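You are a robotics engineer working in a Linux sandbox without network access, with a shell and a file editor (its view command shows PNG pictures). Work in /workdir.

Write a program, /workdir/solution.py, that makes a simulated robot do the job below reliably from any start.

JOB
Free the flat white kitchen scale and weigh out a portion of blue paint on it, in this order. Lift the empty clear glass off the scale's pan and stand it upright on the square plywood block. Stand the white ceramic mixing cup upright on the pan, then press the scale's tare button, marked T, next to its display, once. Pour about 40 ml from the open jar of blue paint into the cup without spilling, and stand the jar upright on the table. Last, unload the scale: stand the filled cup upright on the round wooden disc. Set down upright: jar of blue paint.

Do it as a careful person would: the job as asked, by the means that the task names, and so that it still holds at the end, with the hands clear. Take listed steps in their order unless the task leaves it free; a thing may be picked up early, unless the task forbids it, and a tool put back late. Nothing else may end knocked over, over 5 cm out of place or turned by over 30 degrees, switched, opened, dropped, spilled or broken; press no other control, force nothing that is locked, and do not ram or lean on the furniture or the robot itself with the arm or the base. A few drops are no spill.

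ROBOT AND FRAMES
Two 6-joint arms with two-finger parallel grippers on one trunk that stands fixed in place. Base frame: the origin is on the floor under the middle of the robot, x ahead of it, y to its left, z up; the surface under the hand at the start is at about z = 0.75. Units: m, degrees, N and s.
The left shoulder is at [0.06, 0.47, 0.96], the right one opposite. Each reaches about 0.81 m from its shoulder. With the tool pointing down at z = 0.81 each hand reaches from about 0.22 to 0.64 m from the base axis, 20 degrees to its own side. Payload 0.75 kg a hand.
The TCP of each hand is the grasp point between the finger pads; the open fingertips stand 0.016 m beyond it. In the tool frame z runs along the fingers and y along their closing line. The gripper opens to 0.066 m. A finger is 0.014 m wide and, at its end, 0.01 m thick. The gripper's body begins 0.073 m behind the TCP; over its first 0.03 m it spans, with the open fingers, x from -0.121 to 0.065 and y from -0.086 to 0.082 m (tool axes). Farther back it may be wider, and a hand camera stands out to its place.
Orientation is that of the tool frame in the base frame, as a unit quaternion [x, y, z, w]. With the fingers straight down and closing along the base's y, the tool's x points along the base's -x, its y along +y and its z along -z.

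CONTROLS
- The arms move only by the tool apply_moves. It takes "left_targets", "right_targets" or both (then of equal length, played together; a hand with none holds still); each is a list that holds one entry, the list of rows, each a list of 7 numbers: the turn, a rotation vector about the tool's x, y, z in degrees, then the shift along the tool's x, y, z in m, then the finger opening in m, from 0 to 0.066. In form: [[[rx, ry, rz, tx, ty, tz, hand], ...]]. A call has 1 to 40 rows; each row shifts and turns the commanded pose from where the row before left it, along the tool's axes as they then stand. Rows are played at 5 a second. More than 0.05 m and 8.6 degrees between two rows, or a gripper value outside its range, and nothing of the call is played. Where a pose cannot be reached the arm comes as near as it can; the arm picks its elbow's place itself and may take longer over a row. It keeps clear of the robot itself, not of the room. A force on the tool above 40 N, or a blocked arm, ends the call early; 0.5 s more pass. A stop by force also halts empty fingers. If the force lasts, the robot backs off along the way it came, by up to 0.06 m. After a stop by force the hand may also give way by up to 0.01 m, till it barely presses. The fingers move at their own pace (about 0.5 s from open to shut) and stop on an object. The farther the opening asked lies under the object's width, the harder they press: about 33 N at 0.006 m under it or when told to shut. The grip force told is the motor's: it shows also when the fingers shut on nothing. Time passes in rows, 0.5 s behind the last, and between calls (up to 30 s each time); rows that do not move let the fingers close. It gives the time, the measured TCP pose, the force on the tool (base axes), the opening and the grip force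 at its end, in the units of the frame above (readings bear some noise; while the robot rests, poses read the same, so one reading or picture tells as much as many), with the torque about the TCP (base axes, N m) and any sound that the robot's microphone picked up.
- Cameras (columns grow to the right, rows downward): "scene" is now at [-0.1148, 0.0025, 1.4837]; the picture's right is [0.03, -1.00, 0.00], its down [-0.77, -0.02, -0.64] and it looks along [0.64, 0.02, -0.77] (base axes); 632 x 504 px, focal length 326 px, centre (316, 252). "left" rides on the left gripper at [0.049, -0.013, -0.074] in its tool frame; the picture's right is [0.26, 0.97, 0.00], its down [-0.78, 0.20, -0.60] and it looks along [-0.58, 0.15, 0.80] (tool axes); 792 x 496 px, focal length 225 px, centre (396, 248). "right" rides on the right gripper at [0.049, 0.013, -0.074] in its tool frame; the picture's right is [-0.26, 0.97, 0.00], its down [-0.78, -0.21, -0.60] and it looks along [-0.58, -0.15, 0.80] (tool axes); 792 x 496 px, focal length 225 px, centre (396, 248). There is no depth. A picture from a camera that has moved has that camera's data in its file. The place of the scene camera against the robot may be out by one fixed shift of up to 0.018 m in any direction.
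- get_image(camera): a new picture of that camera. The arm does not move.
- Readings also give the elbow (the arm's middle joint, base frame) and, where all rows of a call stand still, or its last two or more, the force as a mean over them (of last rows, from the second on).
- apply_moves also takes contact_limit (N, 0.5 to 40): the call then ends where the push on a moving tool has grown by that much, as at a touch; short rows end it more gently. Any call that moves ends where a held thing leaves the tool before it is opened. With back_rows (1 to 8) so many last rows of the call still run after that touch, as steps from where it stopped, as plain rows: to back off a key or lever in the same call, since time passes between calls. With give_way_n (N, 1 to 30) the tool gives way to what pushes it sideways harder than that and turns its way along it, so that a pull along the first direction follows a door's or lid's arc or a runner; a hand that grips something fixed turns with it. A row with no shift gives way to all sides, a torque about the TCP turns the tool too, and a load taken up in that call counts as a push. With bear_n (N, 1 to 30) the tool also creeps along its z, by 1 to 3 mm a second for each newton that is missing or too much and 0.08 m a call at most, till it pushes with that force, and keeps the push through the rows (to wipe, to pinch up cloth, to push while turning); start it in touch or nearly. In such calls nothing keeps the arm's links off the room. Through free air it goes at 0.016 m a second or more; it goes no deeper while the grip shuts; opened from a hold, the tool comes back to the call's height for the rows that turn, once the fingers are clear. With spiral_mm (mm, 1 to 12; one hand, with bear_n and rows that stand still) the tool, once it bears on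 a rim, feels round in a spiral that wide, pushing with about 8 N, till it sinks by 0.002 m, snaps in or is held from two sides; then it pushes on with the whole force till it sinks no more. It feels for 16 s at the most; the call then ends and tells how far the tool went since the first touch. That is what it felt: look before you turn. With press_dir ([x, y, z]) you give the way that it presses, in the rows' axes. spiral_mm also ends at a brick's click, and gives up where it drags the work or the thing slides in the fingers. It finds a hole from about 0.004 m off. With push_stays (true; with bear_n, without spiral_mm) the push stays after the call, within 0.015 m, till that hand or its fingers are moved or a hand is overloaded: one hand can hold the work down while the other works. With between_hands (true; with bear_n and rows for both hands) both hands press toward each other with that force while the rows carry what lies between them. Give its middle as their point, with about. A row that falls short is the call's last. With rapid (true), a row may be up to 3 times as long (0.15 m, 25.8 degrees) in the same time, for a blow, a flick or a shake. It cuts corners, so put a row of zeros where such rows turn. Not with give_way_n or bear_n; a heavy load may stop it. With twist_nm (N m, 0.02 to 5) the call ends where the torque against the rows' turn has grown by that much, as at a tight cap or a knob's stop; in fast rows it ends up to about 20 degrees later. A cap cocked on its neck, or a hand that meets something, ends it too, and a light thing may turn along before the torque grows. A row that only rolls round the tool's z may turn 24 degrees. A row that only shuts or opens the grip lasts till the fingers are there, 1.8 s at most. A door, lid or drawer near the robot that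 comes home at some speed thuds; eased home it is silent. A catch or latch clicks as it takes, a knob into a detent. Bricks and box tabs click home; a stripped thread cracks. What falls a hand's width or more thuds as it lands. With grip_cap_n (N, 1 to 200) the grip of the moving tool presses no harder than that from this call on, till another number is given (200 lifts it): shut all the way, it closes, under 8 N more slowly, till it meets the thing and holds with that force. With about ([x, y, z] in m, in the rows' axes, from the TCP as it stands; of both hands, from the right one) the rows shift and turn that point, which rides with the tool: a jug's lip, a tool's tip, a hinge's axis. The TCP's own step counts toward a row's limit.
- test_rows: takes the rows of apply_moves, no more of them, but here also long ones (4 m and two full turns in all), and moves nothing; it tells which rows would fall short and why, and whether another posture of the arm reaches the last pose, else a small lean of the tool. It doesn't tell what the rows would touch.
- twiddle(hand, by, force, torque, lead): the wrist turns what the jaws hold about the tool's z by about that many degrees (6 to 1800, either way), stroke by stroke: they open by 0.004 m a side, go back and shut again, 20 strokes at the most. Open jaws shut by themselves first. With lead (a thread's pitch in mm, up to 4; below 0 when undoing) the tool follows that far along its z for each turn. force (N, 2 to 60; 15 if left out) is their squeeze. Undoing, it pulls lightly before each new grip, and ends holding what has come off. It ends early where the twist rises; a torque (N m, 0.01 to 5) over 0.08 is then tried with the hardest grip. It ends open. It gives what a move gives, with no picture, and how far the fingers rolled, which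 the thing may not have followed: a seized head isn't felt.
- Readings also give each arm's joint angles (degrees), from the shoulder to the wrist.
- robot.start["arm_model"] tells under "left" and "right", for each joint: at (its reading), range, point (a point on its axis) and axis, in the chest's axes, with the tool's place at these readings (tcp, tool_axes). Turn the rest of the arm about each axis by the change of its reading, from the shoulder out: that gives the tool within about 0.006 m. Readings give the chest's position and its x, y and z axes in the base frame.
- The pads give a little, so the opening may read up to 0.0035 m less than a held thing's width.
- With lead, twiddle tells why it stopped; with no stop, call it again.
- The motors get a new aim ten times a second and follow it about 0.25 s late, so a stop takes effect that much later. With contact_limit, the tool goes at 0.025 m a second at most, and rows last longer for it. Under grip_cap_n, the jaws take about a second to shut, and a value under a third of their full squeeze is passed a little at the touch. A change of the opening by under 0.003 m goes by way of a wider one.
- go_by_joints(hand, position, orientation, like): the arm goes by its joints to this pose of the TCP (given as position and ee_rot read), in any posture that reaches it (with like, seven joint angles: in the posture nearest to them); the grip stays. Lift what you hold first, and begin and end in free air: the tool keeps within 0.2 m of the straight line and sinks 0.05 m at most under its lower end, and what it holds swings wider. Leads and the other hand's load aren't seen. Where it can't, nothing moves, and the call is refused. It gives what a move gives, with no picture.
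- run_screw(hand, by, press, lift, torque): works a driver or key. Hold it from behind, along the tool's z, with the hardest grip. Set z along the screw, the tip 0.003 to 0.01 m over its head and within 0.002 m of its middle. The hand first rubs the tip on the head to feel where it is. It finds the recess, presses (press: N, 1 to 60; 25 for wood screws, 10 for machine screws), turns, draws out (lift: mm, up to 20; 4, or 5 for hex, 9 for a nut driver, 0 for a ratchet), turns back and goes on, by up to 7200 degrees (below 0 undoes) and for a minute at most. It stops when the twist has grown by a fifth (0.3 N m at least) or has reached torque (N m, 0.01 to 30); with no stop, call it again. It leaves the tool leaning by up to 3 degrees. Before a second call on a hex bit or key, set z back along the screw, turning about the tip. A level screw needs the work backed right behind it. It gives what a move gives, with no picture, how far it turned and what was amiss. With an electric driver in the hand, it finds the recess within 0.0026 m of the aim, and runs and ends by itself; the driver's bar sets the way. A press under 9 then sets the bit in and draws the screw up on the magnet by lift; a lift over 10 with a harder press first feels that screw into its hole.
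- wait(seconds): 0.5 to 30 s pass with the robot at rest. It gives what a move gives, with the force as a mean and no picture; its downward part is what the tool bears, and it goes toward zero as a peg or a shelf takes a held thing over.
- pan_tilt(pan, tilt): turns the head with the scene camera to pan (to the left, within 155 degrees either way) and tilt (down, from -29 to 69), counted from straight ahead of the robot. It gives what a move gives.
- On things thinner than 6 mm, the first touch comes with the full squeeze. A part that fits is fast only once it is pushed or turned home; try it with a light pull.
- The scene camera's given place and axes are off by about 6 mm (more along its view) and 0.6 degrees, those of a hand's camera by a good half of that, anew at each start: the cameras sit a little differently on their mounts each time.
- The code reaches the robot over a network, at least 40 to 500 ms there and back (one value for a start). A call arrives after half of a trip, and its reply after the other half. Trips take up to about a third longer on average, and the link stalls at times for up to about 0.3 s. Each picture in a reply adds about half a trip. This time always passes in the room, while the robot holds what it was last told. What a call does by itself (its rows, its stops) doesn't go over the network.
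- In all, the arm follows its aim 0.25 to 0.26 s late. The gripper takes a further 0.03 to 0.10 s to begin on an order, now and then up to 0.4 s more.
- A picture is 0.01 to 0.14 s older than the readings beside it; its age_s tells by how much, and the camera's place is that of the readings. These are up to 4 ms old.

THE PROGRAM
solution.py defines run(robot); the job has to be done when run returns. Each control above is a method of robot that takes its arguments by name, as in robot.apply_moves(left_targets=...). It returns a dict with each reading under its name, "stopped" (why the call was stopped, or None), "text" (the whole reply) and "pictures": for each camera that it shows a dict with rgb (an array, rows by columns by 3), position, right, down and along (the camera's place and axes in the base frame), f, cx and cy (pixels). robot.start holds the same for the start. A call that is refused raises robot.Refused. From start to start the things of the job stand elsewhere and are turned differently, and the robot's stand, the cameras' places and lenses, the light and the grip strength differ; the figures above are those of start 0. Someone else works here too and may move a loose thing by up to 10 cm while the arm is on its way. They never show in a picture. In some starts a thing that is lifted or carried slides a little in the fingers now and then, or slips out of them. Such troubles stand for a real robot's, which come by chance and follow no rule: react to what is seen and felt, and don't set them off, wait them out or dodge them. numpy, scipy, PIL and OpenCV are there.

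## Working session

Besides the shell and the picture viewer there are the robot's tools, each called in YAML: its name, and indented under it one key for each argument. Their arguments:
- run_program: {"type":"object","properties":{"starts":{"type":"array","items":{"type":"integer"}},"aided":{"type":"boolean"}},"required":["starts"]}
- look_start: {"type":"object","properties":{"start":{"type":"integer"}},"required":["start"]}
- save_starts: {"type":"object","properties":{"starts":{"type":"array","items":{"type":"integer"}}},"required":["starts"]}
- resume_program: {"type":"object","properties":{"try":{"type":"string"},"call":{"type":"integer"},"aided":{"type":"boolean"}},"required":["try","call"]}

Start 0 reads:
time_s: 0.0
left_position: [0.4199, 0.2521, 1.0077]
left_ee_rot: [0.0, 1.0, 0.003, -0.005]
left_ft_force: [0.4, 0.8, 0.0]
left_moment: [0.01, 0.03, -0.04]
left_width: 0.066
left_grasp_force: 0.1
left_joint angles: [31.2, 12.9, 0.0, 83.2, 0.0, 84.6, 31.1]
left_elbow: [0.1642, 0.4066, 1.2371]
right_position: [0.3305, -0.1271, 1.0078]
right_ee_rot: [-0.001, 1.0, -0.004, -0.004]
right_ft_force: [0.2, -0.5, -0.7]
right_moment: [0.01, -0.01, 0.03]
right_width: 0.0664
right_grasp_force: 0.1
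right_joint angles: [51.7, 16.0, 0.0, 78.7, 0.2, 86.0, 51.6]
right_elbow: [0.1465, -0.36, 1.2288]
chest position: [0.0002, 0.0, 0.96]
chest axes: [[1.0, 0.0, 0.0], [0.0, 1.0, 0.0], [0.0, 0.0, 1.0]]
head pan, tilt: [1.6, 50.1]
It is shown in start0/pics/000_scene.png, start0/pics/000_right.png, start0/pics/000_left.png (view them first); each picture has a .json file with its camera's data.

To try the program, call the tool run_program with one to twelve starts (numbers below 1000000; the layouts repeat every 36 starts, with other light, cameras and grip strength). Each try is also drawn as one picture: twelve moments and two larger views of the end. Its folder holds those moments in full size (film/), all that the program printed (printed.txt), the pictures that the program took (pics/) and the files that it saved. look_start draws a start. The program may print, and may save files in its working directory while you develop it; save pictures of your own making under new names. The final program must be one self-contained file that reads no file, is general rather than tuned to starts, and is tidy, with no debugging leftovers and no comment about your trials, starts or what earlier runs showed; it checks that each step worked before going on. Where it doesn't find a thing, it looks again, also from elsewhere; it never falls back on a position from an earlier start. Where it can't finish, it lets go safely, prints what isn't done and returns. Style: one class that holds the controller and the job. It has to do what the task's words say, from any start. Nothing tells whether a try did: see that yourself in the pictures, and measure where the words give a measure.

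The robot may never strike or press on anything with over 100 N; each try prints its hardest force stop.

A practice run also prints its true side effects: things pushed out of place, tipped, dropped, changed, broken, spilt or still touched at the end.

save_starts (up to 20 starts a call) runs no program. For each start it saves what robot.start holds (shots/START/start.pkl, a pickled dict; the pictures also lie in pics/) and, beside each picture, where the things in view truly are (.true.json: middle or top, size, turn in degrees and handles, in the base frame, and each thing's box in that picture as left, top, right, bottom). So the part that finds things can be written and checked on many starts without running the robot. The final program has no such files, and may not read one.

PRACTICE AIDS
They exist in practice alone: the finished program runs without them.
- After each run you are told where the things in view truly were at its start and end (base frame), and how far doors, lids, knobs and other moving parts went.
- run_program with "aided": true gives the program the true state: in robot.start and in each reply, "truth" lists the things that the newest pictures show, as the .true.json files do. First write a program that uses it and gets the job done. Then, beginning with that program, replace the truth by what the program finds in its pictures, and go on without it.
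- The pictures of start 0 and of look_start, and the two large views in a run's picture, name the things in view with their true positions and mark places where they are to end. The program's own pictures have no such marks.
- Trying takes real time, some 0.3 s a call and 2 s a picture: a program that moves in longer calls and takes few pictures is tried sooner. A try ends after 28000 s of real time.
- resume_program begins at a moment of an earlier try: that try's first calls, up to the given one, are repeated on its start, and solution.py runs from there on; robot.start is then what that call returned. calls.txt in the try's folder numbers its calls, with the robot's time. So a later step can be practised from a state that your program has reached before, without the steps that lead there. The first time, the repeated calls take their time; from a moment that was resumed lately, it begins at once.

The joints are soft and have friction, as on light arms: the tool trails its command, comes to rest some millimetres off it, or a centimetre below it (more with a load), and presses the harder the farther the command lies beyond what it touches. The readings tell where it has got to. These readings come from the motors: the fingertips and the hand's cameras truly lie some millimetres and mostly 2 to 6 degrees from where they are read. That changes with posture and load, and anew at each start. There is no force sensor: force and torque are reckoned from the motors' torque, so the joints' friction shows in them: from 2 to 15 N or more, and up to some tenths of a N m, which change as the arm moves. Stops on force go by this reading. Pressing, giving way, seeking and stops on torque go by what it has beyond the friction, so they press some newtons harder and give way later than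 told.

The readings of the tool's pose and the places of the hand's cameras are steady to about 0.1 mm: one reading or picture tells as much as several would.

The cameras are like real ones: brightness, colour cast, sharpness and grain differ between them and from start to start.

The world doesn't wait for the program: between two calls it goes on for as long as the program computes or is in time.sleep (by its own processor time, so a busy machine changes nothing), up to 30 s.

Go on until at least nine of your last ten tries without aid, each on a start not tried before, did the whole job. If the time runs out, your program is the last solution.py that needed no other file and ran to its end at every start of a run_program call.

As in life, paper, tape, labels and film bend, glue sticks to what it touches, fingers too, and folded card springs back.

```bash
cd /workdir; ls -laR . | head -50; cat start0/pics/*.json; nproc; free -g; python3 -c "import cv2,scipy,numpy;print(cv2.__version__,scipy.__version__,numpy.__version__)"; pip list 2>/dev/null
```

```text
.:
total 16
drwxr-xr-x  4 agent agent 4096 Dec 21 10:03 .
drwxr-xr-x 22 root  root  4096 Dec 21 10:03 ..
drwxr-xr-x  2 agent agent 4096 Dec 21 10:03 pics
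drwxr-xr-x  3 agent agent 4096 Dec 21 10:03 start0

./pics:
total 8
drwxr-xr-x 2 agent agent 4096 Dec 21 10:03 .
drwxr-xr-x 4 agent agent 4096 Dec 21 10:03 ..

./start0:
total 12
drwxr-xr-x 3 agent agent 4096 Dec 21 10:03 .
drwxr-xr-x 4 agent agent 4096 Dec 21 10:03 ..
drwxr-xr-x 2 agent agent 4096 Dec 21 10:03 pics

./start0/pics:
total 1296
drwxr-xr-x 2 agent agent   4096 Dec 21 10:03 .
drwxr-xr-x 3 agent agent   4096 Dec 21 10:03 ..
-rw-r--r-- 1 agent agent    196 Jan  1  1970 000_left.json
-rw-r--r-- 1 agent agent 456646 Jan  1  1970 000_left.png
-rw-r--r-- 1 agent agent    198 Jan  1  1970 000_right.json
-rw-r--r-- 1 agent agent 458929 Jan  1  1970 000_right.png
-rw-r--r-- 1 agent agent    199 Jan  1  1970 000_scene.json
-rw-r--r-- 1 agent agent 384358 Jan  1  1970 000_scene.png
{"position": [0.3719, 0.2398, 1.0831], "right": [-0.256, 0.9666, 0.0099], "down": [0.7821, 0.2011, 0.5898], "along": [0.5682, 0.1588, -0.8075], "f": 225.1, "cx": 396.0, "cy": 248.0, "age_s": 0.02}{"position": [0.2818, -0.1142, 1.082], "right": [0.2544, 0.967, -0.009], "down": [0.7814, -0.1999, 0.5912], "along": [0.5699, -0.1575, -0.8064], "f": 225.1, "cx": 396.0, "cy": 248.0, "age_s": 0.027}{"position": [-0.1148, 0.0025, 1.4837], "right": [0.0276, -0.9996, 0.0], "down": [-0.7669, -0.0212, -0.6414], "along": [0.6411, 0.0177, -0.7672], "f": 326.5, "cx": 316.0, "cy": 252.0, "age_s": 0.014}2
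               total        used        free      shared  buff/cache   available
Mem:               3           0           3           0           0           3
Swap:              0           0           0
4.12.0 1.16.1 2.3.5
```

View /workdir/start0/pics/000_scene.png

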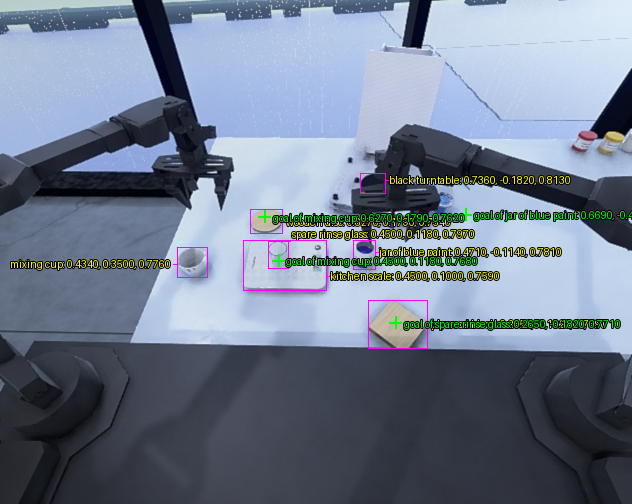

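View /workdir/start0/pics/000_left.png

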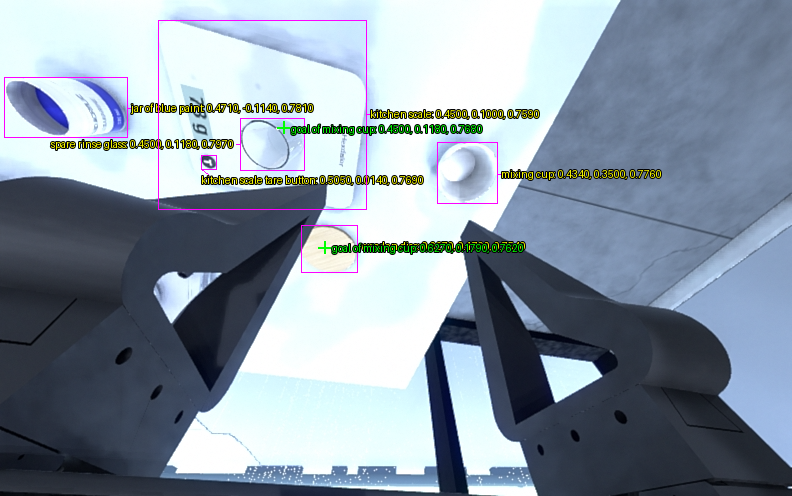

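View /workdir/start0/pics/000_right.png

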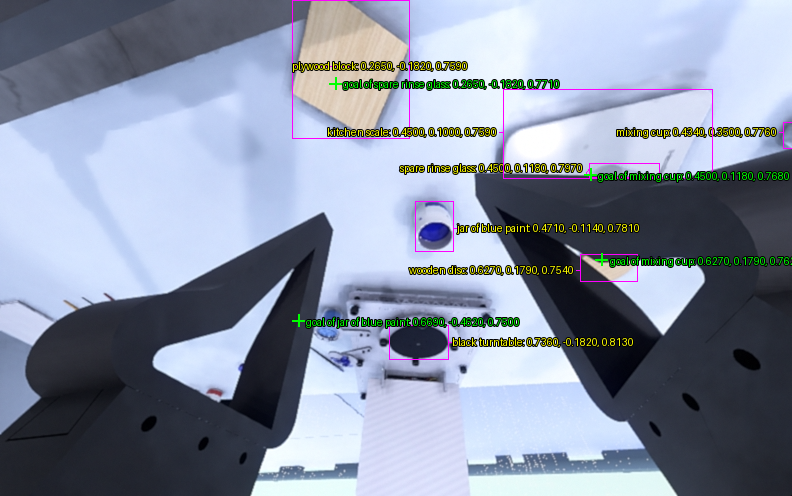

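save_starts:
  starts: [0,1,2,3,4,5,6,7,8,9,10,11,12,13,14,15,16,17,18,19]

```text
shots/0: start.pkl, pics/000_scene.true.json, pics/000_right.true.json, pics/000_left.true.json
shots/1: start.pkl, pics/000_scene.true.json, pics/000_right.true.json, pics/000_left.true.json
shots/2: start.pkl, pics/000_scene.true.json, pics/000_right.true.json, pics/000_left.true.json
shots/3: start.pkl, pics/000_scene.true.json, pics/000_right.true.json, pics/000_left.true.json
shots/4: start.pkl, pics/000_scene.true.json, pics/000_right.true.json, pics/000_left.true.json
shots/5: start.pkl, pics/000_scene.true.json, pics/000_right.true.json, pics/000_left.true.json
shots/6: start.pkl, pics/000_scene.true.json, pics/000_right.true.json, pics/000_left.true.json
shots/7: start.pkl, pics/000_scene.true.json, pics/000_right.true.json, pics/000_left.true.json
shots/8: start.pkl, pics/000_scene.true.json, pics/000_right.true.json, pics/000_left.true.json
shots/9: start.pkl, pics/000_scene.true.json, pics/000_right.true.json, pics/000_left.true.json
shots/10: start.pkl, pics/000_scene.true.json, pics/000_right.true.json, pics/000_left.true.json
shots/11: start.pkl, pics/000_scene.true.json, pics/000_right.true.json, pics/000_left.true.json
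shots/12: start.pkl, pics/000_scene.true.json, pics/000_right.true.json, pics/000_left.true.json
shots/13: start.pkl, pics/000_scene.true.json, pics/000_right.true.json, pics/000_left.true.json
shots/14: start.pkl, pics/000_scene.true.json, pics/000_right.true.json, pics/000_left.true.json
shots/15: start.pkl, pics/000_scene.true.json, pics/000_right.true.json, pics/000_left.true.json
shots/16: start.pkl, pics/000_scene.true.json, pics/000_right.true.json, pics/000_left.true.json
shots/17: start.pkl, pics/000_scene.true.json, pics/000_right.true.json, pics/000_left.true.json
shots/18: start.pkl, pics/000_scene.true.json, pics/000_right.true.json, pics/000_left.true.json
shots/19: start.pkl, pics/000_scene.true.json, pics/000_right.true.json, pics/000_left.true.json
```

look_start:
  start: 1

```text
time_s: 0.0
left_position: [0.2884, 0.2062, 1.1141]
left_ee_rot: [0.0, 1.0, 0.003, -0.001]
left_ft_force: [0.0, -0.6, -0.2]
left_moment: [-0.02, 0.02, 0.01]
left_width: 0.0659
left_grasp_force: 0.0
left_joint angles: [49.2, -0.8, 0.0, 80.7, -0.1, 100.6, 49.1]
left_elbow: [0.0943, 0.4311, 1.2629]
right_position: [0.2899, -0.0073, 1.0642]
right_ee_rot: [-0.001, 1.0, -0.007, -0.003]
right_ft_force: [0.0, -0.3, -0.4]
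right_moment: [0.03, -0.03, 0.01]
right_width: 0.0661
right_grasp_force: 0.1
right_joint angles: [63.6, 42.1, 0.0, 24.1, 0.1, 114.7, 63.5]
right_elbow: [0.1698, -0.2516, 1.1429]
chest position: [-0.0001, 0.0001, 0.9601]
chest axes: [[1.0, -0.0002, 0.0], [0.0002, 1.0, 0.0], [0.0, 0.0, 1.0]]
head pan, tilt: [13.0, 45.1]
pictures: runs/002_start1/pics/000_scene.png, runs/002_start1/pics/000_right.png, runs/002_start1/pics/000_left.png
```

save_starts:
  starts: [20,21,22,23,24,25,26,27,28,29,30,31,32,33,34,35,36,37,38,39]

```text
shots/20: start.pkl, pics/000_scene.true.json, pics/000_right.true.json, pics/000_left.true.json
shots/21: start.pkl, pics/000_scene.true.json, pics/000_right.true.json, pics/000_left.true.json
shots/22: start.pkl, pics/000_scene.true.json, pics/000_right.true.json, pics/000_left.true.json
shots/23: start.pkl, pics/000_scene.true.json, pics/000_right.true.json, pics/000_left.true.json
shots/24: start.pkl, pics/000_scene.true.json, pics/000_right.true.json, pics/000_left.true.json
shots/25: start.pkl, pics/000_scene.true.json, pics/000_right.true.json, pics/000_left.true.json
shots/26: start.pkl, pics/000_scene.true.json, pics/000_right.true.json, pics/000_left.true.json
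shots/27: start.pkl, pics/000_scene.true.json, pics/000_right.true.json, pics/000_left.true.json
shots/28: start.pkl, pics/000_scene.true.json, pics/000_right.true.json, pics/000_left.true.json
shots/29: start.pkl, pics/000_scene.true.json, pics/000_right.true.json, pics/000_left.true.json
shots/30: start.pkl, pics/000_scene.true.json, pics/000_right.true.json, pics/000_left.true.json
shots/31: start.pkl, pics/000_scene.true.json, pics/000_right.true.json, pics/000_left.true.json
shots/32: start.pkl, pics/000_scene.true.json, pics/000_right.true.json, pics/000_left.true.json
shots/33: start.pkl, pics/000_scene.true.json, pics/000_right.true.json, pics/000_left.true.json
shots/34: start.pkl, pics/000_scene.true.json, pics/000_right.true.json, pics/000_left.true.json
shots/35: start.pkl, pics/000_scene.true.json, pics/000_right.true.json, pics/000_left.true.json
shots/36: start.pkl, pics/000_scene.true.json, pics/000_right.true.json, pics/000_left.true.json
shots/37: start.pkl, pics/000_scene.true.json, pics/000_right.true.json, pics/000_left.true.json
shots/38: start.pkl, pics/000_scene.true.json, pics/000_right.true.json, pics/000_left.true.json
shots/39: start.pkl, pics/000_scene.true.json, pics/000_right.true.json, pics/000_left.true.json
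```

```bash
cd /workdir; cat shots/0/pics/000_scene.true.json; echo; cat shots/0/pics/000_left.true.json; python3 -c "
import pickle
d=pickle.load(open('shots/0/start.pkl','rb'))
for k,v in d.items():
    if k=='pictures':
        for c,p in v.items(): print(c,{a:(b if a!='rgb' else b.shape) for a,b in p.items()})
    else: print(k,':',repr(v))
"
```

```text
{"time_s": 0.0, "things": [{"name": "spare rinse glass", "centre": [0.45, 0.118, 0.797], "size": [0.05, 0.049, 0.058], "yaw": -90.0, "tilt": 0, "foot_top_z": [0.768, 0.826], "box": [268, 241, 288, 268]}, {"name": "plywood block", "centre": [0.265, -0.182, 0.759], "size": [0.1, 0.1, 0.018], "yaw": 139.0, "tilt": 0, "foot_top_z": [0.75, 0.768], "box": [368, 300, 427, 348]}, {"name": "mixing cup", "centre": [0.434, 0.35, 0.776], "size": [0.074, 0.072, 0.053], "yaw": 161.0, "tilt": 0, "foot_top_z": [0.75, 0.803], "box": [177, 247, 207, 277]}, {"name": "kitchen scale pan", "top": [0.45, 0.118, 0.768], "size": [0.146, 0.14], "yaw": 0.0}, {"name": "kitchen scale tare button", "centre": [0.505, 0.014, 0.769], "handles": [[0.505, 0.014, 0.771]], "moves": "slides", "axis": [0.0, 0.0, -1.0], "now": -0.0, "shut_open": [0.0, 0.002]}, {"name": "jar of blue paint", "centre": [0.471, -0.114, 0.781], "size": [0.055, 0.055, 0.062], "yaw": 171.0, "tilt": 0, "foot_top_z": [0.75, 0.812], "box": [353, 240, 375, 269]}, {"name": "white table", "top": [0.669, -0.462, 0.75], "size": [1.789, 0.874], "yaw": -90.0}, {"name": "wooden disc", "centre": [0.627, 0.179, 0.754], "size": [0.1, 0.1, 0.009], "yaw": 122.0, "tilt": 0, "foot_top_z": [0.75, 0.759], "box": [250, 209, 282, 233]}, {"name": "kitchen scale", "centre": [0.45, 0.1, 0.759], "size": [0.17, 0.22, 0.018], "yaw": 0.0, "tilt": 0, "foot_top_z": [0.75, 0.768], "box": [243, 240, 326, 290]},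 {"name": "black turntable", "centre": [0.736, -0.182, 0.813], "moves": "turns", "axis": [0.0, 0.0, 1.0], "pivot": [0.736, -0.182, 0.81], "now": -0.0, "shut_open": [0.0, 360.0], "box": [360, 173, 385, 193]}]}
{"time_s": 0.0, "things": [{"name": "spare rinse glass", "centre": [0.45, 0.118, 0.797], "size": [0.05, 0.049, 0.058], "yaw": -90.0, "tilt": 0, "foot_top_z": [0.768, 0.826], "box": [240, 118, 304, 170]}, {"name": "plywood block", "centre": [0.265, -0.182, 0.759], "size": [0.1, 0.1, 0.018], "yaw": 139.0, "tilt": 0, "foot_top_z": [0.75, 0.768]}, {"name": "mixing cup", "centre": [0.434, 0.35, 0.776], "size": [0.074, 0.072, 0.053], "yaw": 161.0, "tilt": 0, "foot_top_z": [0.75, 0.803], "box": [437, 142, 497, 203]}, {"name": "kitchen scale pan", "top": [0.45, 0.118, 0.768], "size": [0.146, 0.14], "yaw": 0.0}, {"name": "kitchen scale tare button", "centre": [0.505, 0.014, 0.769], "handles": [[0.505, 0.014, 0.771]], "moves": "slides", "axis": [0.0, 0.0, -1.0], "now": -0.0, "shut_open": [0.0, 0.002], "box": [201, 155, 216, 169]}, {"name": "jar of blue paint", "centre": [0.471, -0.114, 0.781], "size": [0.055, 0.055, 0.062], "yaw": 171.0, "tilt": 0, "foot_top_z": [0.75, 0.812], "box": [4, 77, 127, 137]}, {"name": "white table", "top": [0.669, -0.462, 0.75], "size": [1.789, 0.874], "yaw": -90.0}, {"name": "wooden disc", "centre": [0.627, 0.179, 0.754], "size": [0.1, 0.1, 0.009], "yaw": 122.0, "tilt": 0, "foot_top_z": [0.75, 0.759], "box": [301, 225, 357, 272]}, {"name": "kitchen scale", "centre": [0.45, 0.1, 0.759], "size": [0.17, 0.22, 0.018], "yaw": 0.0, "tilt": 0, "foot_top_z": [0.75, 0.768], "box": [158, 20, 366, 209]}, {"name": "black turntable", "centre": [0.736, -0.182, 0.813], "moves": "turns", "axis": [0.0, 0.0, 1.0], "pivot": [0.736, -0.182, 0.81], "now": -0.0, "shut_open":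 [0.0, 360.0]}]}stopped : None
text : 'time_s: 0.0\nleft_position: [0.4199, 0.2521, 1.0077]\nleft_ee_rot: [0.0, 1.0, 0.003, -0.005]\nleft_ft_force: [0.4, 0.8, 0.0]\nleft_moment: [0.01, 0.03, -0.04]\nleft_width: 0.066\nleft_grasp_force: 0.1\nleft_joint angles: [31.2, 12.9, 0.0, 83.2, 0.0, 84.6, 31.1]\nleft_elbow: [0.1642, 0.4066, 1.2371]\nright_position: [0.3305, -0.1271, 1.0078]\nright_ee_rot: [-0.001, 1.0, -0.004, -0.004]\nright_ft_force: [0.2, -0.5, -0.7]\nright_moment: [0.01, -0.01, 0.03]\nright_width: 0.0664\nright_grasp_force: 0.1\nright_joint angles: [51.7, 16.0, 0.0, 78.7, 0.2, 86.0, 51.6]\nright_elbow: [0.1465, -0.36, 1.2288]\nchest position: [0.0002, 0.0, 0.96]\nchest axes: [[1.0, 0.0, 0.0], [0.0, 1.0, 0.0], [0.0, 0.0, 1.0]]\nhead pan, tilt: [1.6, 50.1]'
time_s : 0.0
left_position : [0.4199, 0.2521, 1.0077]
left_ee_rot : [0.0, 1.0, 0.003, -0.005]
left_ft_force : [0.4, 0.8, 0.0]
left_moment : [0.01, 0.03, -0.04]
left_width : 0.066
left_grasp_force : 0.1
left_joint angles : [31.2, 12.9, 0.0, 83.2, 0.0, 84.6, 31.1]
left_elbow : [0.1642, 0.4066, 1.2371]
right_position : [0.3305, -0.1271, 1.0078]
right_ee_rot : [-0.001, 1.0, -0.004, -0.004]
right_ft_force : [0.2, -0.5, -0.7]
right_moment : [0.01, -0.01, 0.03]
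right_width : 0.0664
right_grasp_force : 0.1
right_joint angles : [51.7, 16.0, 0.0, 78.7, 0.2, 86.0, 51.6]
right_elbow : [0.1465, -0.36, 1.2288]
chest position : [0.0002, 0.0, 0.96]
chest axes : [[1.0, 0.0, 0.0], [0.0, 1.0, 0.0], [0.0, 0.0, 1.0]]
head pan, tilt : [1.6, 50.1]
scene {'position': array([-0.1148,  0.0025,  1.4837]), 'right': array([ 0.0276, -0.9996,  0.    ]), 'down': array([-0.7669, -0.0212, -0.6414]), 'along': array([ 0.6411,  0.0177, -0.7672]), 'f': 326.5, 'cx': 316.0, 'cy': 252.0, 'age_s': 0.014, 'rgb': (504, 632, 3)}
right {'position': array([ 0.2818, -0.1142,  1.082 ]), 'right': array([ 0.2544,  0.967 , -0.009 ]), 'down': array([ 0.7814, -0.1999,  0.5912]), 'along': array([ 0.5699, -0.1575, -0.8064]), 'f': 225.1, 'cx': 396.0, 'cy': 248.0, 'age_s': 0.027, 'rgb': (496, 792, 3)}
left {'position': array([0.3719, 0.2398, 1.0831]), 'right': array([-0.256 ,  0.9666,  0.0099]), 'down': array([0.7821, 0.2011, 0.5898]), 'along': array([ 0.5682,  0.1588, -0.8075]), 'f': 225.1, 'cx': 396.0, 'cy': 248.0, 'age_s': 0.02, 'rgb': (496, 792, 3)}
arm_model : {'left': {'at': [31.21, 12.86, 0.0, 83.24, -0.03, 84.64, 31.14], 'range': [[-175.0, 175.0], [-104.0, 70.0], [0.0, 0.0], [2.0, 178.0], [-175.0, 175.0], [-105.0, 126.0], [-175.0, 175.0]], 'point': [[0.06, 0.47, -0.048], [0.06, 0.47, 0.0], [0.06, 0.47, 0.0], [0.1667, 0.4053, 0.2792], [0.3368, 0.3023, 0.258], [0.4219, 0.2508, 0.2474], [0.4208, 0.2515, 0.1426]], 'axis': [[0.0, 0.0, -1.0], [0.5182, 0.8553, 0.0], [0.0, 0.0, 0.0], [0.5182, 0.8553, 0.0], [-0.8504, 0.5152, 0.1062], [0.5182, 0.8553, 0.0005], [0.0108, -0.0071, 0.9999]], 'slides': [False, False, False, False, False, False, False], 'tcp': [0.4198, 0.2522, 0.0477], 'tool_axes': [[-1.0, 0.0005, 0.01], [0.0006, 1.0, 0.0071], [-0.01, 0.0071, -0.9999]]}, 'right': {'at':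 [51.68, 15.99, 0.0, 78.65, 0.16, 85.99, 51.56], 'range': [[-175.0, 175.0], [-104.0, 70.0], [0.0, 0.0], [2.0, 178.0], [-175.0, 175.0], [-105.0, 126.0], [-175.0, 175.0]], 'point': [[0.06, -0.47, -0.0481], [0.06, -0.47, 0.0], [0.06, -0.47, 0.0], [0.1467, -0.3603, 0.272], [0.2704, -0.2039, 0.2558], [0.3322, -0.1257, 0.2477], [0.3312, -0.1264, 0.143]], 'axis': [[0.0, 0.0, 1.0], [-0.7845, 0.6201, 0.0], [0.0, 0.0, 0.0], [-0.7845, 0.6201, 0.0], [0.6181, 0.782, -0.081], [-0.7844, 0.6203, 0.0028], [-0.0091, -0.007, -0.9999]], 'slides': [False, False, False, False, False, False, False], 'tcp': [0.3304, -0.1271, 0.048], 'tool_axes': [[-1.0, -0.0011, 0.0083], [-0.0011, 1.0, -0.0069], [-0.0083, -0.007, -0.9999]]}}
```

View /workdir/runs/002_start1/pics/000_scene.png

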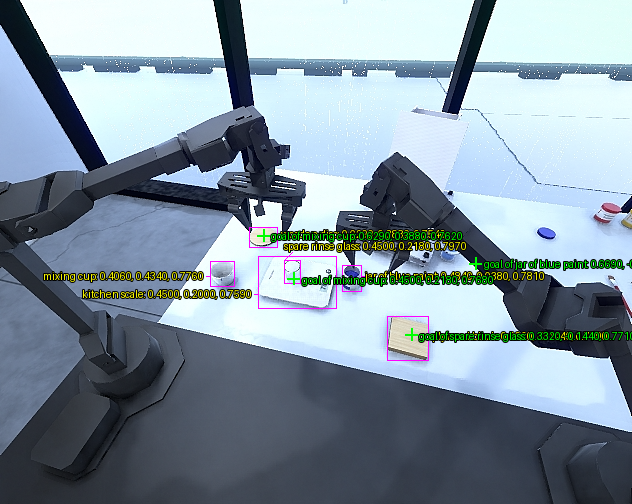

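```bash
cd /workdir; cat > tab.py <<'E'
import json,pickle,glob
for s in range(40):
    T={}
    for c in ['scene','left','right']:
        for t in json.load(open(f'shots/{s}/pics/000_{c}.true.json'))['things']: T.setdefault(t['name'],t)
    d=pickle.load(open(f'shots/{s}/start.pkl','rb'))
    o=f'{s:2d} '
    for n,k in [('kitchen scale','S'),('spare rinse glass','G'),('kitchen scale tare button','T'),('mixing cup','C'),('jar of blue paint','J'),('plywood block','B'),('wooden disc','D'),('black turntable','TT'),('white table','W')]:
        t=T.get(n)
        if t is None: o+=k+' none '; continue
        c=t.get('centre',t.get('top'))
        o+=f"{k} {c[0]:.3f},{c[1]:.3f}"+(f",{c[2]:.3f}" if k in 'W' else '')+(f"/{t['yaw']:.0f} " if k in 'SBW' else ' ')
    print(o)
    if s<40: print('     ',[ (n[:6],T[n]['size']) for n in ['spare rinse glass','mixing cup','jar of blue paint','plywood block','wooden disc','kitchen scale'] if n in T] if s<4 else '', set(T)-{'kitchen scale','spare rinse glass','kitchen scale tare button','mixing cup','jar of blue paint','plywood block','wooden disc','black turntable','white table','kitchen scale pan'}, d['left_position'],d['right_position'],d['head pan, tilt'],d['pictures']['scene']['f'],d['pictures']['left']['f'],d['pictures']['scene']['position'])
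E
python3 tab.py
```

```text
 0 S 0.450,0.100/0 G 0.450,0.118 T 0.505,0.014 C 0.434,0.350 J 0.471,-0.114 B 0.265,-0.182/139 D 0.627,0.179 TT 0.736,-0.182 W 0.669,-0.462,0.750/-90 
      [('spare ', [0.05, 0.049, 0.058]), ('mixing', [0.074, 0.072, 0.053]), ('jar of', [0.055, 0.055, 0.062]), ('plywoo', [0.1, 0.1, 0.018]), ('wooden', [0.1, 0.1, 0.009]), ('kitche', [0.17, 0.22, 0.018])] set() [0.4199, 0.2521, 1.0077] [0.3305, -0.1271, 1.0078] [1.6, 50.1] 326.5 225.1 [-0.1148  0.0025  1.4837]
 1 S 0.450,0.200/0 G 0.450,0.218 T 0.505,0.114 C 0.406,0.434 J 0.484,0.038 B 0.332,-0.144/-93 D 0.629,0.388 TT none W 0.669,-0.362,0.750/-90 
      [('spare ', [0.05, 0.049, 0.058]), ('mixing', [0.074, 0.072, 0.053]), ('jar of', [0.055, 0.055, 0.062]), ('plywoo', [0.1, 0.1, 0.018]), ('wooden', [0.1, 0.1, 0.009]), ('kitche', [0.17, 0.22, 0.018])] set() [0.2884, 0.2062, 1.1141] [0.2899, -0.0073, 1.0642] [13.0, 45.1] 293.1 225.1 [-0.1115  0.0221  1.4919]
 2 S 0.450,0.200/0 G 0.450,0.218 T 0.505,0.114 C 0.423,0.381 J 0.530,-0.018 B 0.378,-0.090/169 D 0.673,0.308 TT 0.736,-0.082 W 0.669,-0.362,0.750/-90 
      [('spare ', [0.05, 0.049, 0.058]), ('mixing', [0.074, 0.072, 0.053]), ('jar of', [0.055, 0.055, 0.062]), ('plywoo', [0.1, 0.1, 0.018]), ('wooden', [0.1, 0.1, 0.009]), ('kitche', [0.17, 0.22, 0.018])] set() [0.3556, 0.3233, 1.1145] [0.35, -0.0536, 1.0066] [12.1, 55.5] 261.1 225.1 [-0.1237  0.0178  1.4753]
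 3 S 0.450,0.100/0 G 0.450,0.118 T 0.505,0.014 C 0.345,0.337 J 0.362,-0.105 B 0.441,-0.284/-39 D 0.605,0.235 TT none W 0.669,-0.462,0.750/-90 
      [('spare ', [0.05, 0.049, 0.058]), ('mixing', [0.074, 0.072, 0.053]), ('jar of', [0.055, 0.055, 0.062]), ('plywoo', [0.1, 0.1, 0.018]), ('wooden', [0.1, 0.1, 0.009]), ('kitche', [0.17, 0.22, 0.018])] set() [0.3288, 0.1318, 1.0077] [0.3376, -0.1055, 1.0074] [10.8, 48.0] 270.7 225.1 [-0.114   0.0177  1.4871]
 4 S 0.400,0.200/0 G 0.400,0.218 T 0.455,0.114 C 0.361,0.444 J 0.431,-0.088 B 0.281,-0.226/66 D 0.575,0.459 TT none W 0.619,-0.362,0.750/-90 
       set() [0.329, 0.2582, 1.1182] [0.2892, -0.0112, 1.0351] [14.3, 49.0] 285.2 225.1 [-0.1163  0.0232  1.4855]
 5 S 0.400,0.150/0 G 0.400,0.168 T 0.455,0.064 C 0.298,0.346 J 0.465,-0.102 B 0.280,-0.164/-87 D 0.649,0.353 TT 0.686,-0.132 W 0.619,-0.412,0.750/-90 
       set() [0.4117, 0.2447, 1.0077] [0.3516, -0.0406, 1.0061] [12.7, 47.3] 295.8 225.1 [-0.1137  0.021   1.4882]
 6 S 0.450,0.150/0 G 0.450,0.168 T none C 0.412,0.401 J 0.485,-0.036 B 0.480,-0.224/40 D 0.589,0.361 TT 0.736,-0.132 W 0.669,-0.412,0.750/-90 
       set() [0.3499, 0.229, 1.0705] [0.351, -0.0453, 1.0064] [4.3, 59.2] 292.5 225.1 [-0.1274  0.006   1.47  ]
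 7 S 0.400,0.200/0 G 0.400,0.218 T 0.455,0.114 C 0.338,0.405 J 0.435,-0.079 B 0.289,-0.133/-130 D 0.597,0.360 TT none W 0.619,-0.362,0.750/-90 
       set() [0.4432, 0.3824, 1.0394] [0.2897, -0.0223, 1.06] [13.4, 48.8] 244.1 225.1 [-0.1157  0.0217  1.4859]
 8 S 0.450,0.100/0 G 0.450,0.118 T 0.505,0.014 C 0.385,0.368 J 0.404,-0.066 B 0.262,-0.276/-145 D 0.669,0.179 TT none W 0.669,-0.462,0.750/-90 
       set() [0.3587, 0.2144, 1.0526] [0.3244, -0.1413, 1.0079] [-0.9, 52.6] 247.9 225.1 [-1.1800e-01 -1.4000e-03  1.4797e+00]
 9 S 0.450,0.200/0 G 0.450,0.218 T 0.505,0.114 C 0.312,0.440 J 0.303,0.014 B 0.284,-0.197/-157 D 0.628,0.345 TT none W 0.669,-0.362,0.750/-90 
       set() [0.3715, 0.3025, 1.0394] [0.2866, -0.0458, 1.0474] [11.6, 50.9] 272.8 225.1 [-0.1177  0.0184  1.4824]
10 S 0.400,0.150/0 G 0.400,0.168 T 0.455,0.064 C 0.228,0.341 J 0.323,-0.041 B 0.426,-0.194/132 D 0.556,0.439 TT none W 0.619,-0.412,0.750/-90 
       set() [0.3291, 0.299, 1.0824] [0.2841, -0.0599, 1.0559] [6.2, 55.0] 270.1 225.1 [-0.1217  0.0093  1.4761]
11 S 0.400,0.200/0 G 0.400,0.218 T 0.455,0.114 C 0.236,0.366 J 0.383,0.035 B 0.268,-0.109/-5 D 0.510,0.476 TT 0.686,-0.082 W 0.619,-0.362,0.750/-90 
       set() [0.3828, 0.4265, 1.1353] [0.2896, 0.007, 1.0053] [8.9, 54.9] 244.1 225.1 [-0.1221  0.0133  1.4762]
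12 S 0.400,0.150/0 G 0.400,0.168 T 0.455,0.064 C 0.228,0.349 J 0.346,-0.122 B 0.323,-0.245/-156 D 0.525,0.374 TT 0.686,-0.132 W 0.619,-0.412,0.750/-90 
       set() [0.4584, 0.3593, 1.0405] [0.3497, -0.0536, 1.0059] [9.8, 49.2] 296.9 225.1 [-0.1151  0.0159  1.4851]
13 S 0.400,0.150/0 G 0.400,0.168 T 0.455,0.064 C 0.329,0.365 J 0.476,-0.027 B 0.274,-0.228/163 D 0.514,0.405 TT 0.686,-0.132 W 0.619,-0.412,0.750/-90 
       set() [0.3534, 0.2246, 1.0711] [0.3507, -0.0462, 1.006] [13.5, 55.2] 242.8 225.1 [-0.1239  0.02    1.4758]
14 S 0.400,0.150/0 G 0.400,0.168 T none C 0.239,0.367 J 0.315,-0.053 B 0.268,-0.185/74 D 0.574,0.266 TT none W 0.619,-0.412,0.750/-90 
       set() [0.2801, 0.2164, 1.1255] [0.2776, -0.0831, 1.054] [10.2, 58.9] 289.1 225.1 [-0.128   0.0142  1.4705]
15 S 0.450,0.100/0 G 0.450,0.118 T none C 0.278,0.231 J 0.520,-0.134 B 0.265,-0.190/-91 D 0.586,0.360 TT none W 0.669,-0.462,0.750/-90 
       set() [0.3119, 0.1681, 1.112] [0.3413, -0.0954, 1.0328] [-0.6, 49.3] 239.0 225.1 [-1.1380e-01 -1.0000e-03  1.4849e+00]
16 S 0.400,0.100/0 G 0.400,0.118 T 0.455,0.014 C 0.269,0.360 J 0.367,-0.074 B 0.312,-0.205/92 D 0.584,0.374 TT none W 0.619,-0.462,0.750/-90 
       set() [0.3038, 0.1827, 1.0937] [0.284, -0.0588, 1.0486] [0.5, 59.4] 304.4 225.1 [-1.2750e-01  6.0000e-04  1.4698e+00]
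17 S 0.400,0.100/0 G 0.400,0.118 T 0.455,0.014 C 0.335,0.283 J 0.453,-0.156 B 0.293,-0.115/19 D 0.586,0.383 TT none W 0.619,-0.462,0.750/-90 
       set() [0.311, 0.1701, 1.103] [0.2786, -0.0818, 1.0565] [6.4, 61.1] 308.1 225.1 [-0.1305  0.0086  1.4675]
18 S 0.400,0.150/0 G 0.400,0.168 T 0.455,0.064 C 0.264,0.421 J 0.394,-0.013 B 0.412,-0.172/-38 D 0.639,0.377 TT none W 0.619,-0.412,0.750/-90 
       set() [0.4133, 0.2889, 1.0388] [0.2831, -0.0611, 1.047] [4.6, 58.7] 307.1 225.1 [-0.1267  0.0066  1.4707]
19 S 0.450,0.100/0 G 0.450,0.118 T none C 0.366,0.340 J 0.450,-0.134 B 0.311,-0.138/125 D 0.667,0.265 TT none W 0.669,-0.462,0.750/-90 
       set() [0.3704, 0.1942, 1.0077] [0.2753, -0.09, 1.081] [-2.6, 47.4] 261.6 225.1 [-0.1116 -0.0043  1.4882]
20 S 0.450,0.150/0 G 0.450,0.168 T none C 0.334,0.358 J 0.438,-0.061 B 0.417,-0.226/173 D 0.475,0.370 TT none W 0.669,-0.412,0.750/-90 
       set() [0.3014, 0.1866, 1.0926] [0.2775, -0.0839, 1.0598] [-2.9, 60.3] 247.0 225.1 [-0.129  -0.0039  1.4685]
21 S 0.400,0.150/0 G 0.400,0.168 T 0.455,0.064 C 0.350,0.356 J 0.385,-0.004 B 0.283,-0.125/73 D 0.495,0.438 TT 0.686,-0.132 W 0.619,-0.412,0.750/-90 
       {'rinse glass'} [0.3326, 0.2539, 1.1047] [0.3463, -0.0752, 1.0068] [10.5, 56.9] 319.4 225.1 [-0.1252  0.0153  1.4733]
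22 S 0.400,0.150/0 G 0.400,0.168 T none C 0.260,0.313 J 0.450,-0.022 B 0.382,-0.164/56 D 0.624,0.353 TT none W 0.619,-0.412,0.750/-90 
       set() [0.293, 0.1994, 1.1385] [0.2872, -0.0415, 1.058] [12.5, 55.3] 279.0 225.1 [-0.1237  0.0185  1.4756]
23 S 0.450,0.200/0 G 0.450,0.218 T none C 0.314,0.376 J 0.523,0.008 B 0.299,-0.208/135 D 0.532,0.457 TT 0.736,-0.082 W 0.669,-0.362,0.750/-90 
       set() [0.3417, 0.2415, 1.0369] [0.3535, -0.0165, 1.0055] [10.3, 47.8] 322.6 225.1 [-0.1136  0.0169  1.4875]
24 S 0.400,0.150/0 G 0.400,0.168 T none C 0.358,0.405 J 0.448,-0.040 B 0.352,-0.197/68 D 0.614,0.337 TT none W 0.619,-0.412,0.750/-90 
       set() [0.2836, 0.2125, 1.1283] [0.2812, -0.0714, 1.0636] [6.2, 52.3] 288.6 225.1 [-0.1182  0.0097  1.4801]
25 S 0.400,0.150/0 G 0.400,0.168 T 0.455,0.064 C 0.364,0.401 J 0.286,-0.116 B 0.289,-0.297/66 D 0.583,0.298 TT 0.686,-0.132 W 0.619,-0.412,0.750/-90 
       {'rinse glass'} [0.3131, 0.1663, 1.0547] [0.3356, -0.1133, 1.0073] [10.1, 60.4] 305.8 225.1 [-0.1303  0.0136  1.4683]
26 S 0.450,0.200/0 G 0.450,0.218 T none C 0.272,0.425 J 0.498,-0.073 B 0.383,-0.063/17 D 0.620,0.451 TT none W 0.669,-0.362,0.750/-90 
       set() [0.3196, 0.2707, 1.1305] [0.2862, -0.0463, 1.0817] [12.2, 52.1] 308.5 225.1 [-0.1194  0.0191  1.4806]
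27 S 0.450,0.150/0 G 0.450,0.168 T none C 0.326,0.384 J 0.408,-0.011 B 0.356,-0.226/167 D 0.593,0.405 TT 0.736,-0.132 W 0.669,-0.412,0.750/-90 
       set() [0.3002, 0.1876, 1.0813] [0.3408, -0.095, 1.0068] [11.8, 51.6] 288.8 225.1 [-0.1186  0.0185  1.4813]
28 S 0.350,0.100/0 G 0.350,0.118 T 0.405,0.014 C 0.264,0.362 J 0.428,-0.077 B 0.329,-0.220/-140 D 0.428,0.378 TT 0.636,-0.182 W 0.569,-0.462,0.750/-90 
       set() [0.3575, 0.2172, 1.035] [0.3433, -0.0868, 1.037] [-0.7, 64.1] 277.9 225.1 [-1.3480e-01 -9.0000e-04  1.4635e+00]
29 S 0.450,0.200/0 G 0.450,0.218 T 0.505,0.114 C 0.311,0.419 J 0.439,-0.095 B 0.281,-0.080/16 D 0.692,0.383 TT 0.736,-0.082 W 0.669,-0.362,0.750/-90 
       set() [0.4182, 0.3032, 1.0669] [0.3546, -0.0066, 1.0085] [3.4, 60.7] 260.2 225.1 [-0.1296  0.0046  1.468 ]
30 S 0.400,0.200/0 G 0.400,0.218 T 0.455,0.114 C 0.298,0.408 J 0.300,0.013 B 0.457,-0.195/171 D 0.640,0.394 TT none W 0.619,-0.362,0.750/-90 
       set() [0.28, 0.2179, 1.1252] [0.2852, -0.0517, 1.0774] [7.8, 44.1] 293.9 225.1 [-0.1087  0.0134  1.4937]
31 S 0.450,0.200/0 G 0.450,0.218 T none C 0.355,0.376 J 0.517,-0.069 B 0.250,-0.114/94 D 0.625,0.357 TT 0.736,-0.082 W 0.669,-0.362,0.750/-90 
       set() [0.3459, 0.2354, 1.0553] [0.3522, -0.034, 1.0057] [13.6, 52.6] 309.5 225.1 [-0.1205  0.0209  1.4797]
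32 S 0.450,0.200/0 G 0.450,0.218 T none C 0.401,0.409 J 0.495,-0.019 B 0.292,-0.106/-54 D 0.697,0.292 TT 0.736,-0.082 W 0.669,-0.362,0.750/-90 
       set() [0.3321, 0.2544, 1.0981] [0.3449, -0.0791, 1.0064] [16.2, 53.5] 264.1 225.1 [-0.1227  0.0245  1.4783]
33 S 0.450,0.100/0 G 0.450,0.118 T none C 0.352,0.334 J 0.491,-0.120 B 0.273,-0.157/19 D 0.608,0.301 TT none W 0.669,-0.462,0.750/-90 
       set() [0.3084, 0.1752, 1.0963] [0.3327, -0.1208, 1.0543] [1.0, 50.5] 244.1 225.1 [-0.1153  0.0017  1.483 ]
34 S 0.400,0.150/0 G 0.400,0.168 T 0.455,0.064 C 0.355,0.363 J 0.453,-0.078 B 0.391,-0.201/11 D 0.609,0.369 TT 0.686,-0.132 W 0.619,-0.412,0.750/-90 
       set() [0.3434, 0.2386, 1.0749] [0.3505, -0.0492, 1.0062] [9.9, 48.5] 238.8 225.1 [-0.1143  0.0162  1.4862]
35 S 0.450,0.200/0 G 0.450,0.218 T 0.505,0.114 C 0.271,0.393 J 0.524,0.006 B 0.366,-0.103/101 D 0.705,0.396 TT 0.736,-0.082 W 0.669,-0.362,0.750/-90 
       set() [0.4534, 0.3759, 1.0447] [0.3467, -0.0699, 1.0067] [7.1, 45.0] 266.9 225.1 [-0.1095  0.0121  1.4922]
36 S 0.450,0.100/0 G 0.450,0.118 T none C 0.434,0.350 J 0.471,-0.114 B 0.265,-0.182/139 D 0.627,0.179 TT 0.736,-0.182 W 0.669,-0.462,0.750/-90 
       set() [0.3548, 0.2224, 1.0518] [0.3428, -0.087, 1.0067] [7.7, 58.0] 297.0 225.1 [-0.1263  0.011   1.4717]
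37 S 0.450,0.200/0 G 0.450,0.218 T none C 0.406,0.434 J 0.484,0.038 B 0.332,-0.144/-93 D 0.629,0.388 TT 0.736,-0.082 W none 
       set() [0.3443, 0.2384, 1.0603] [0.3535, -0.0156, 1.0051] [11.1, 48.9] 322.2 225.1 [-0.1151  0.018   1.4855]
38 S 0.450,0.200/0 G 0.450,0.218 T none C 0.423,0.381 J 0.530,-0.018 B 0.378,-0.090/169 D 0.673,0.308 TT none W 0.669,-0.362,0.750/-90 
       set() [0.355, 0.2208, 1.0494] [0.2882, -0.0325, 1.04] [14.8, 55.3] 291.7 225.1 [-0.1244  0.0218  1.4756]
39 S 0.450,0.100/0 G 0.450,0.118 T none C 0.345,0.337 J 0.362,-0.105 B 0.441,-0.284/-39 D 0.605,0.235 TT none W 0.669,-0.462,0.750/-90 
       set() [0.3239, 0.1432, 1.0076] [0.3348, -0.1147, 1.0073] [9.5, 44.4] 294.3 225.1 [-0.1095  0.0162  1.4931]
```

```bash
cd /workdir; python3 -c "
import pickle,numpy as np,cv2
ims=[]
for s in range(12):
    d=pickle.load(open(f'shots/{s}/start.pkl','rb'))
    im=d['pictures']['scene']['rgb'][...,::-1].copy()
    cv2.putText(im,str(s),(5,25),0,1,(0,0,255),2)
    ims.append(im)
cv2.imwrite('/tmp/m.png',np.vstack([np.hstack(ims[i*3:i*3+3]) for i in range(4)]))
"
```

```text
(no output)
```

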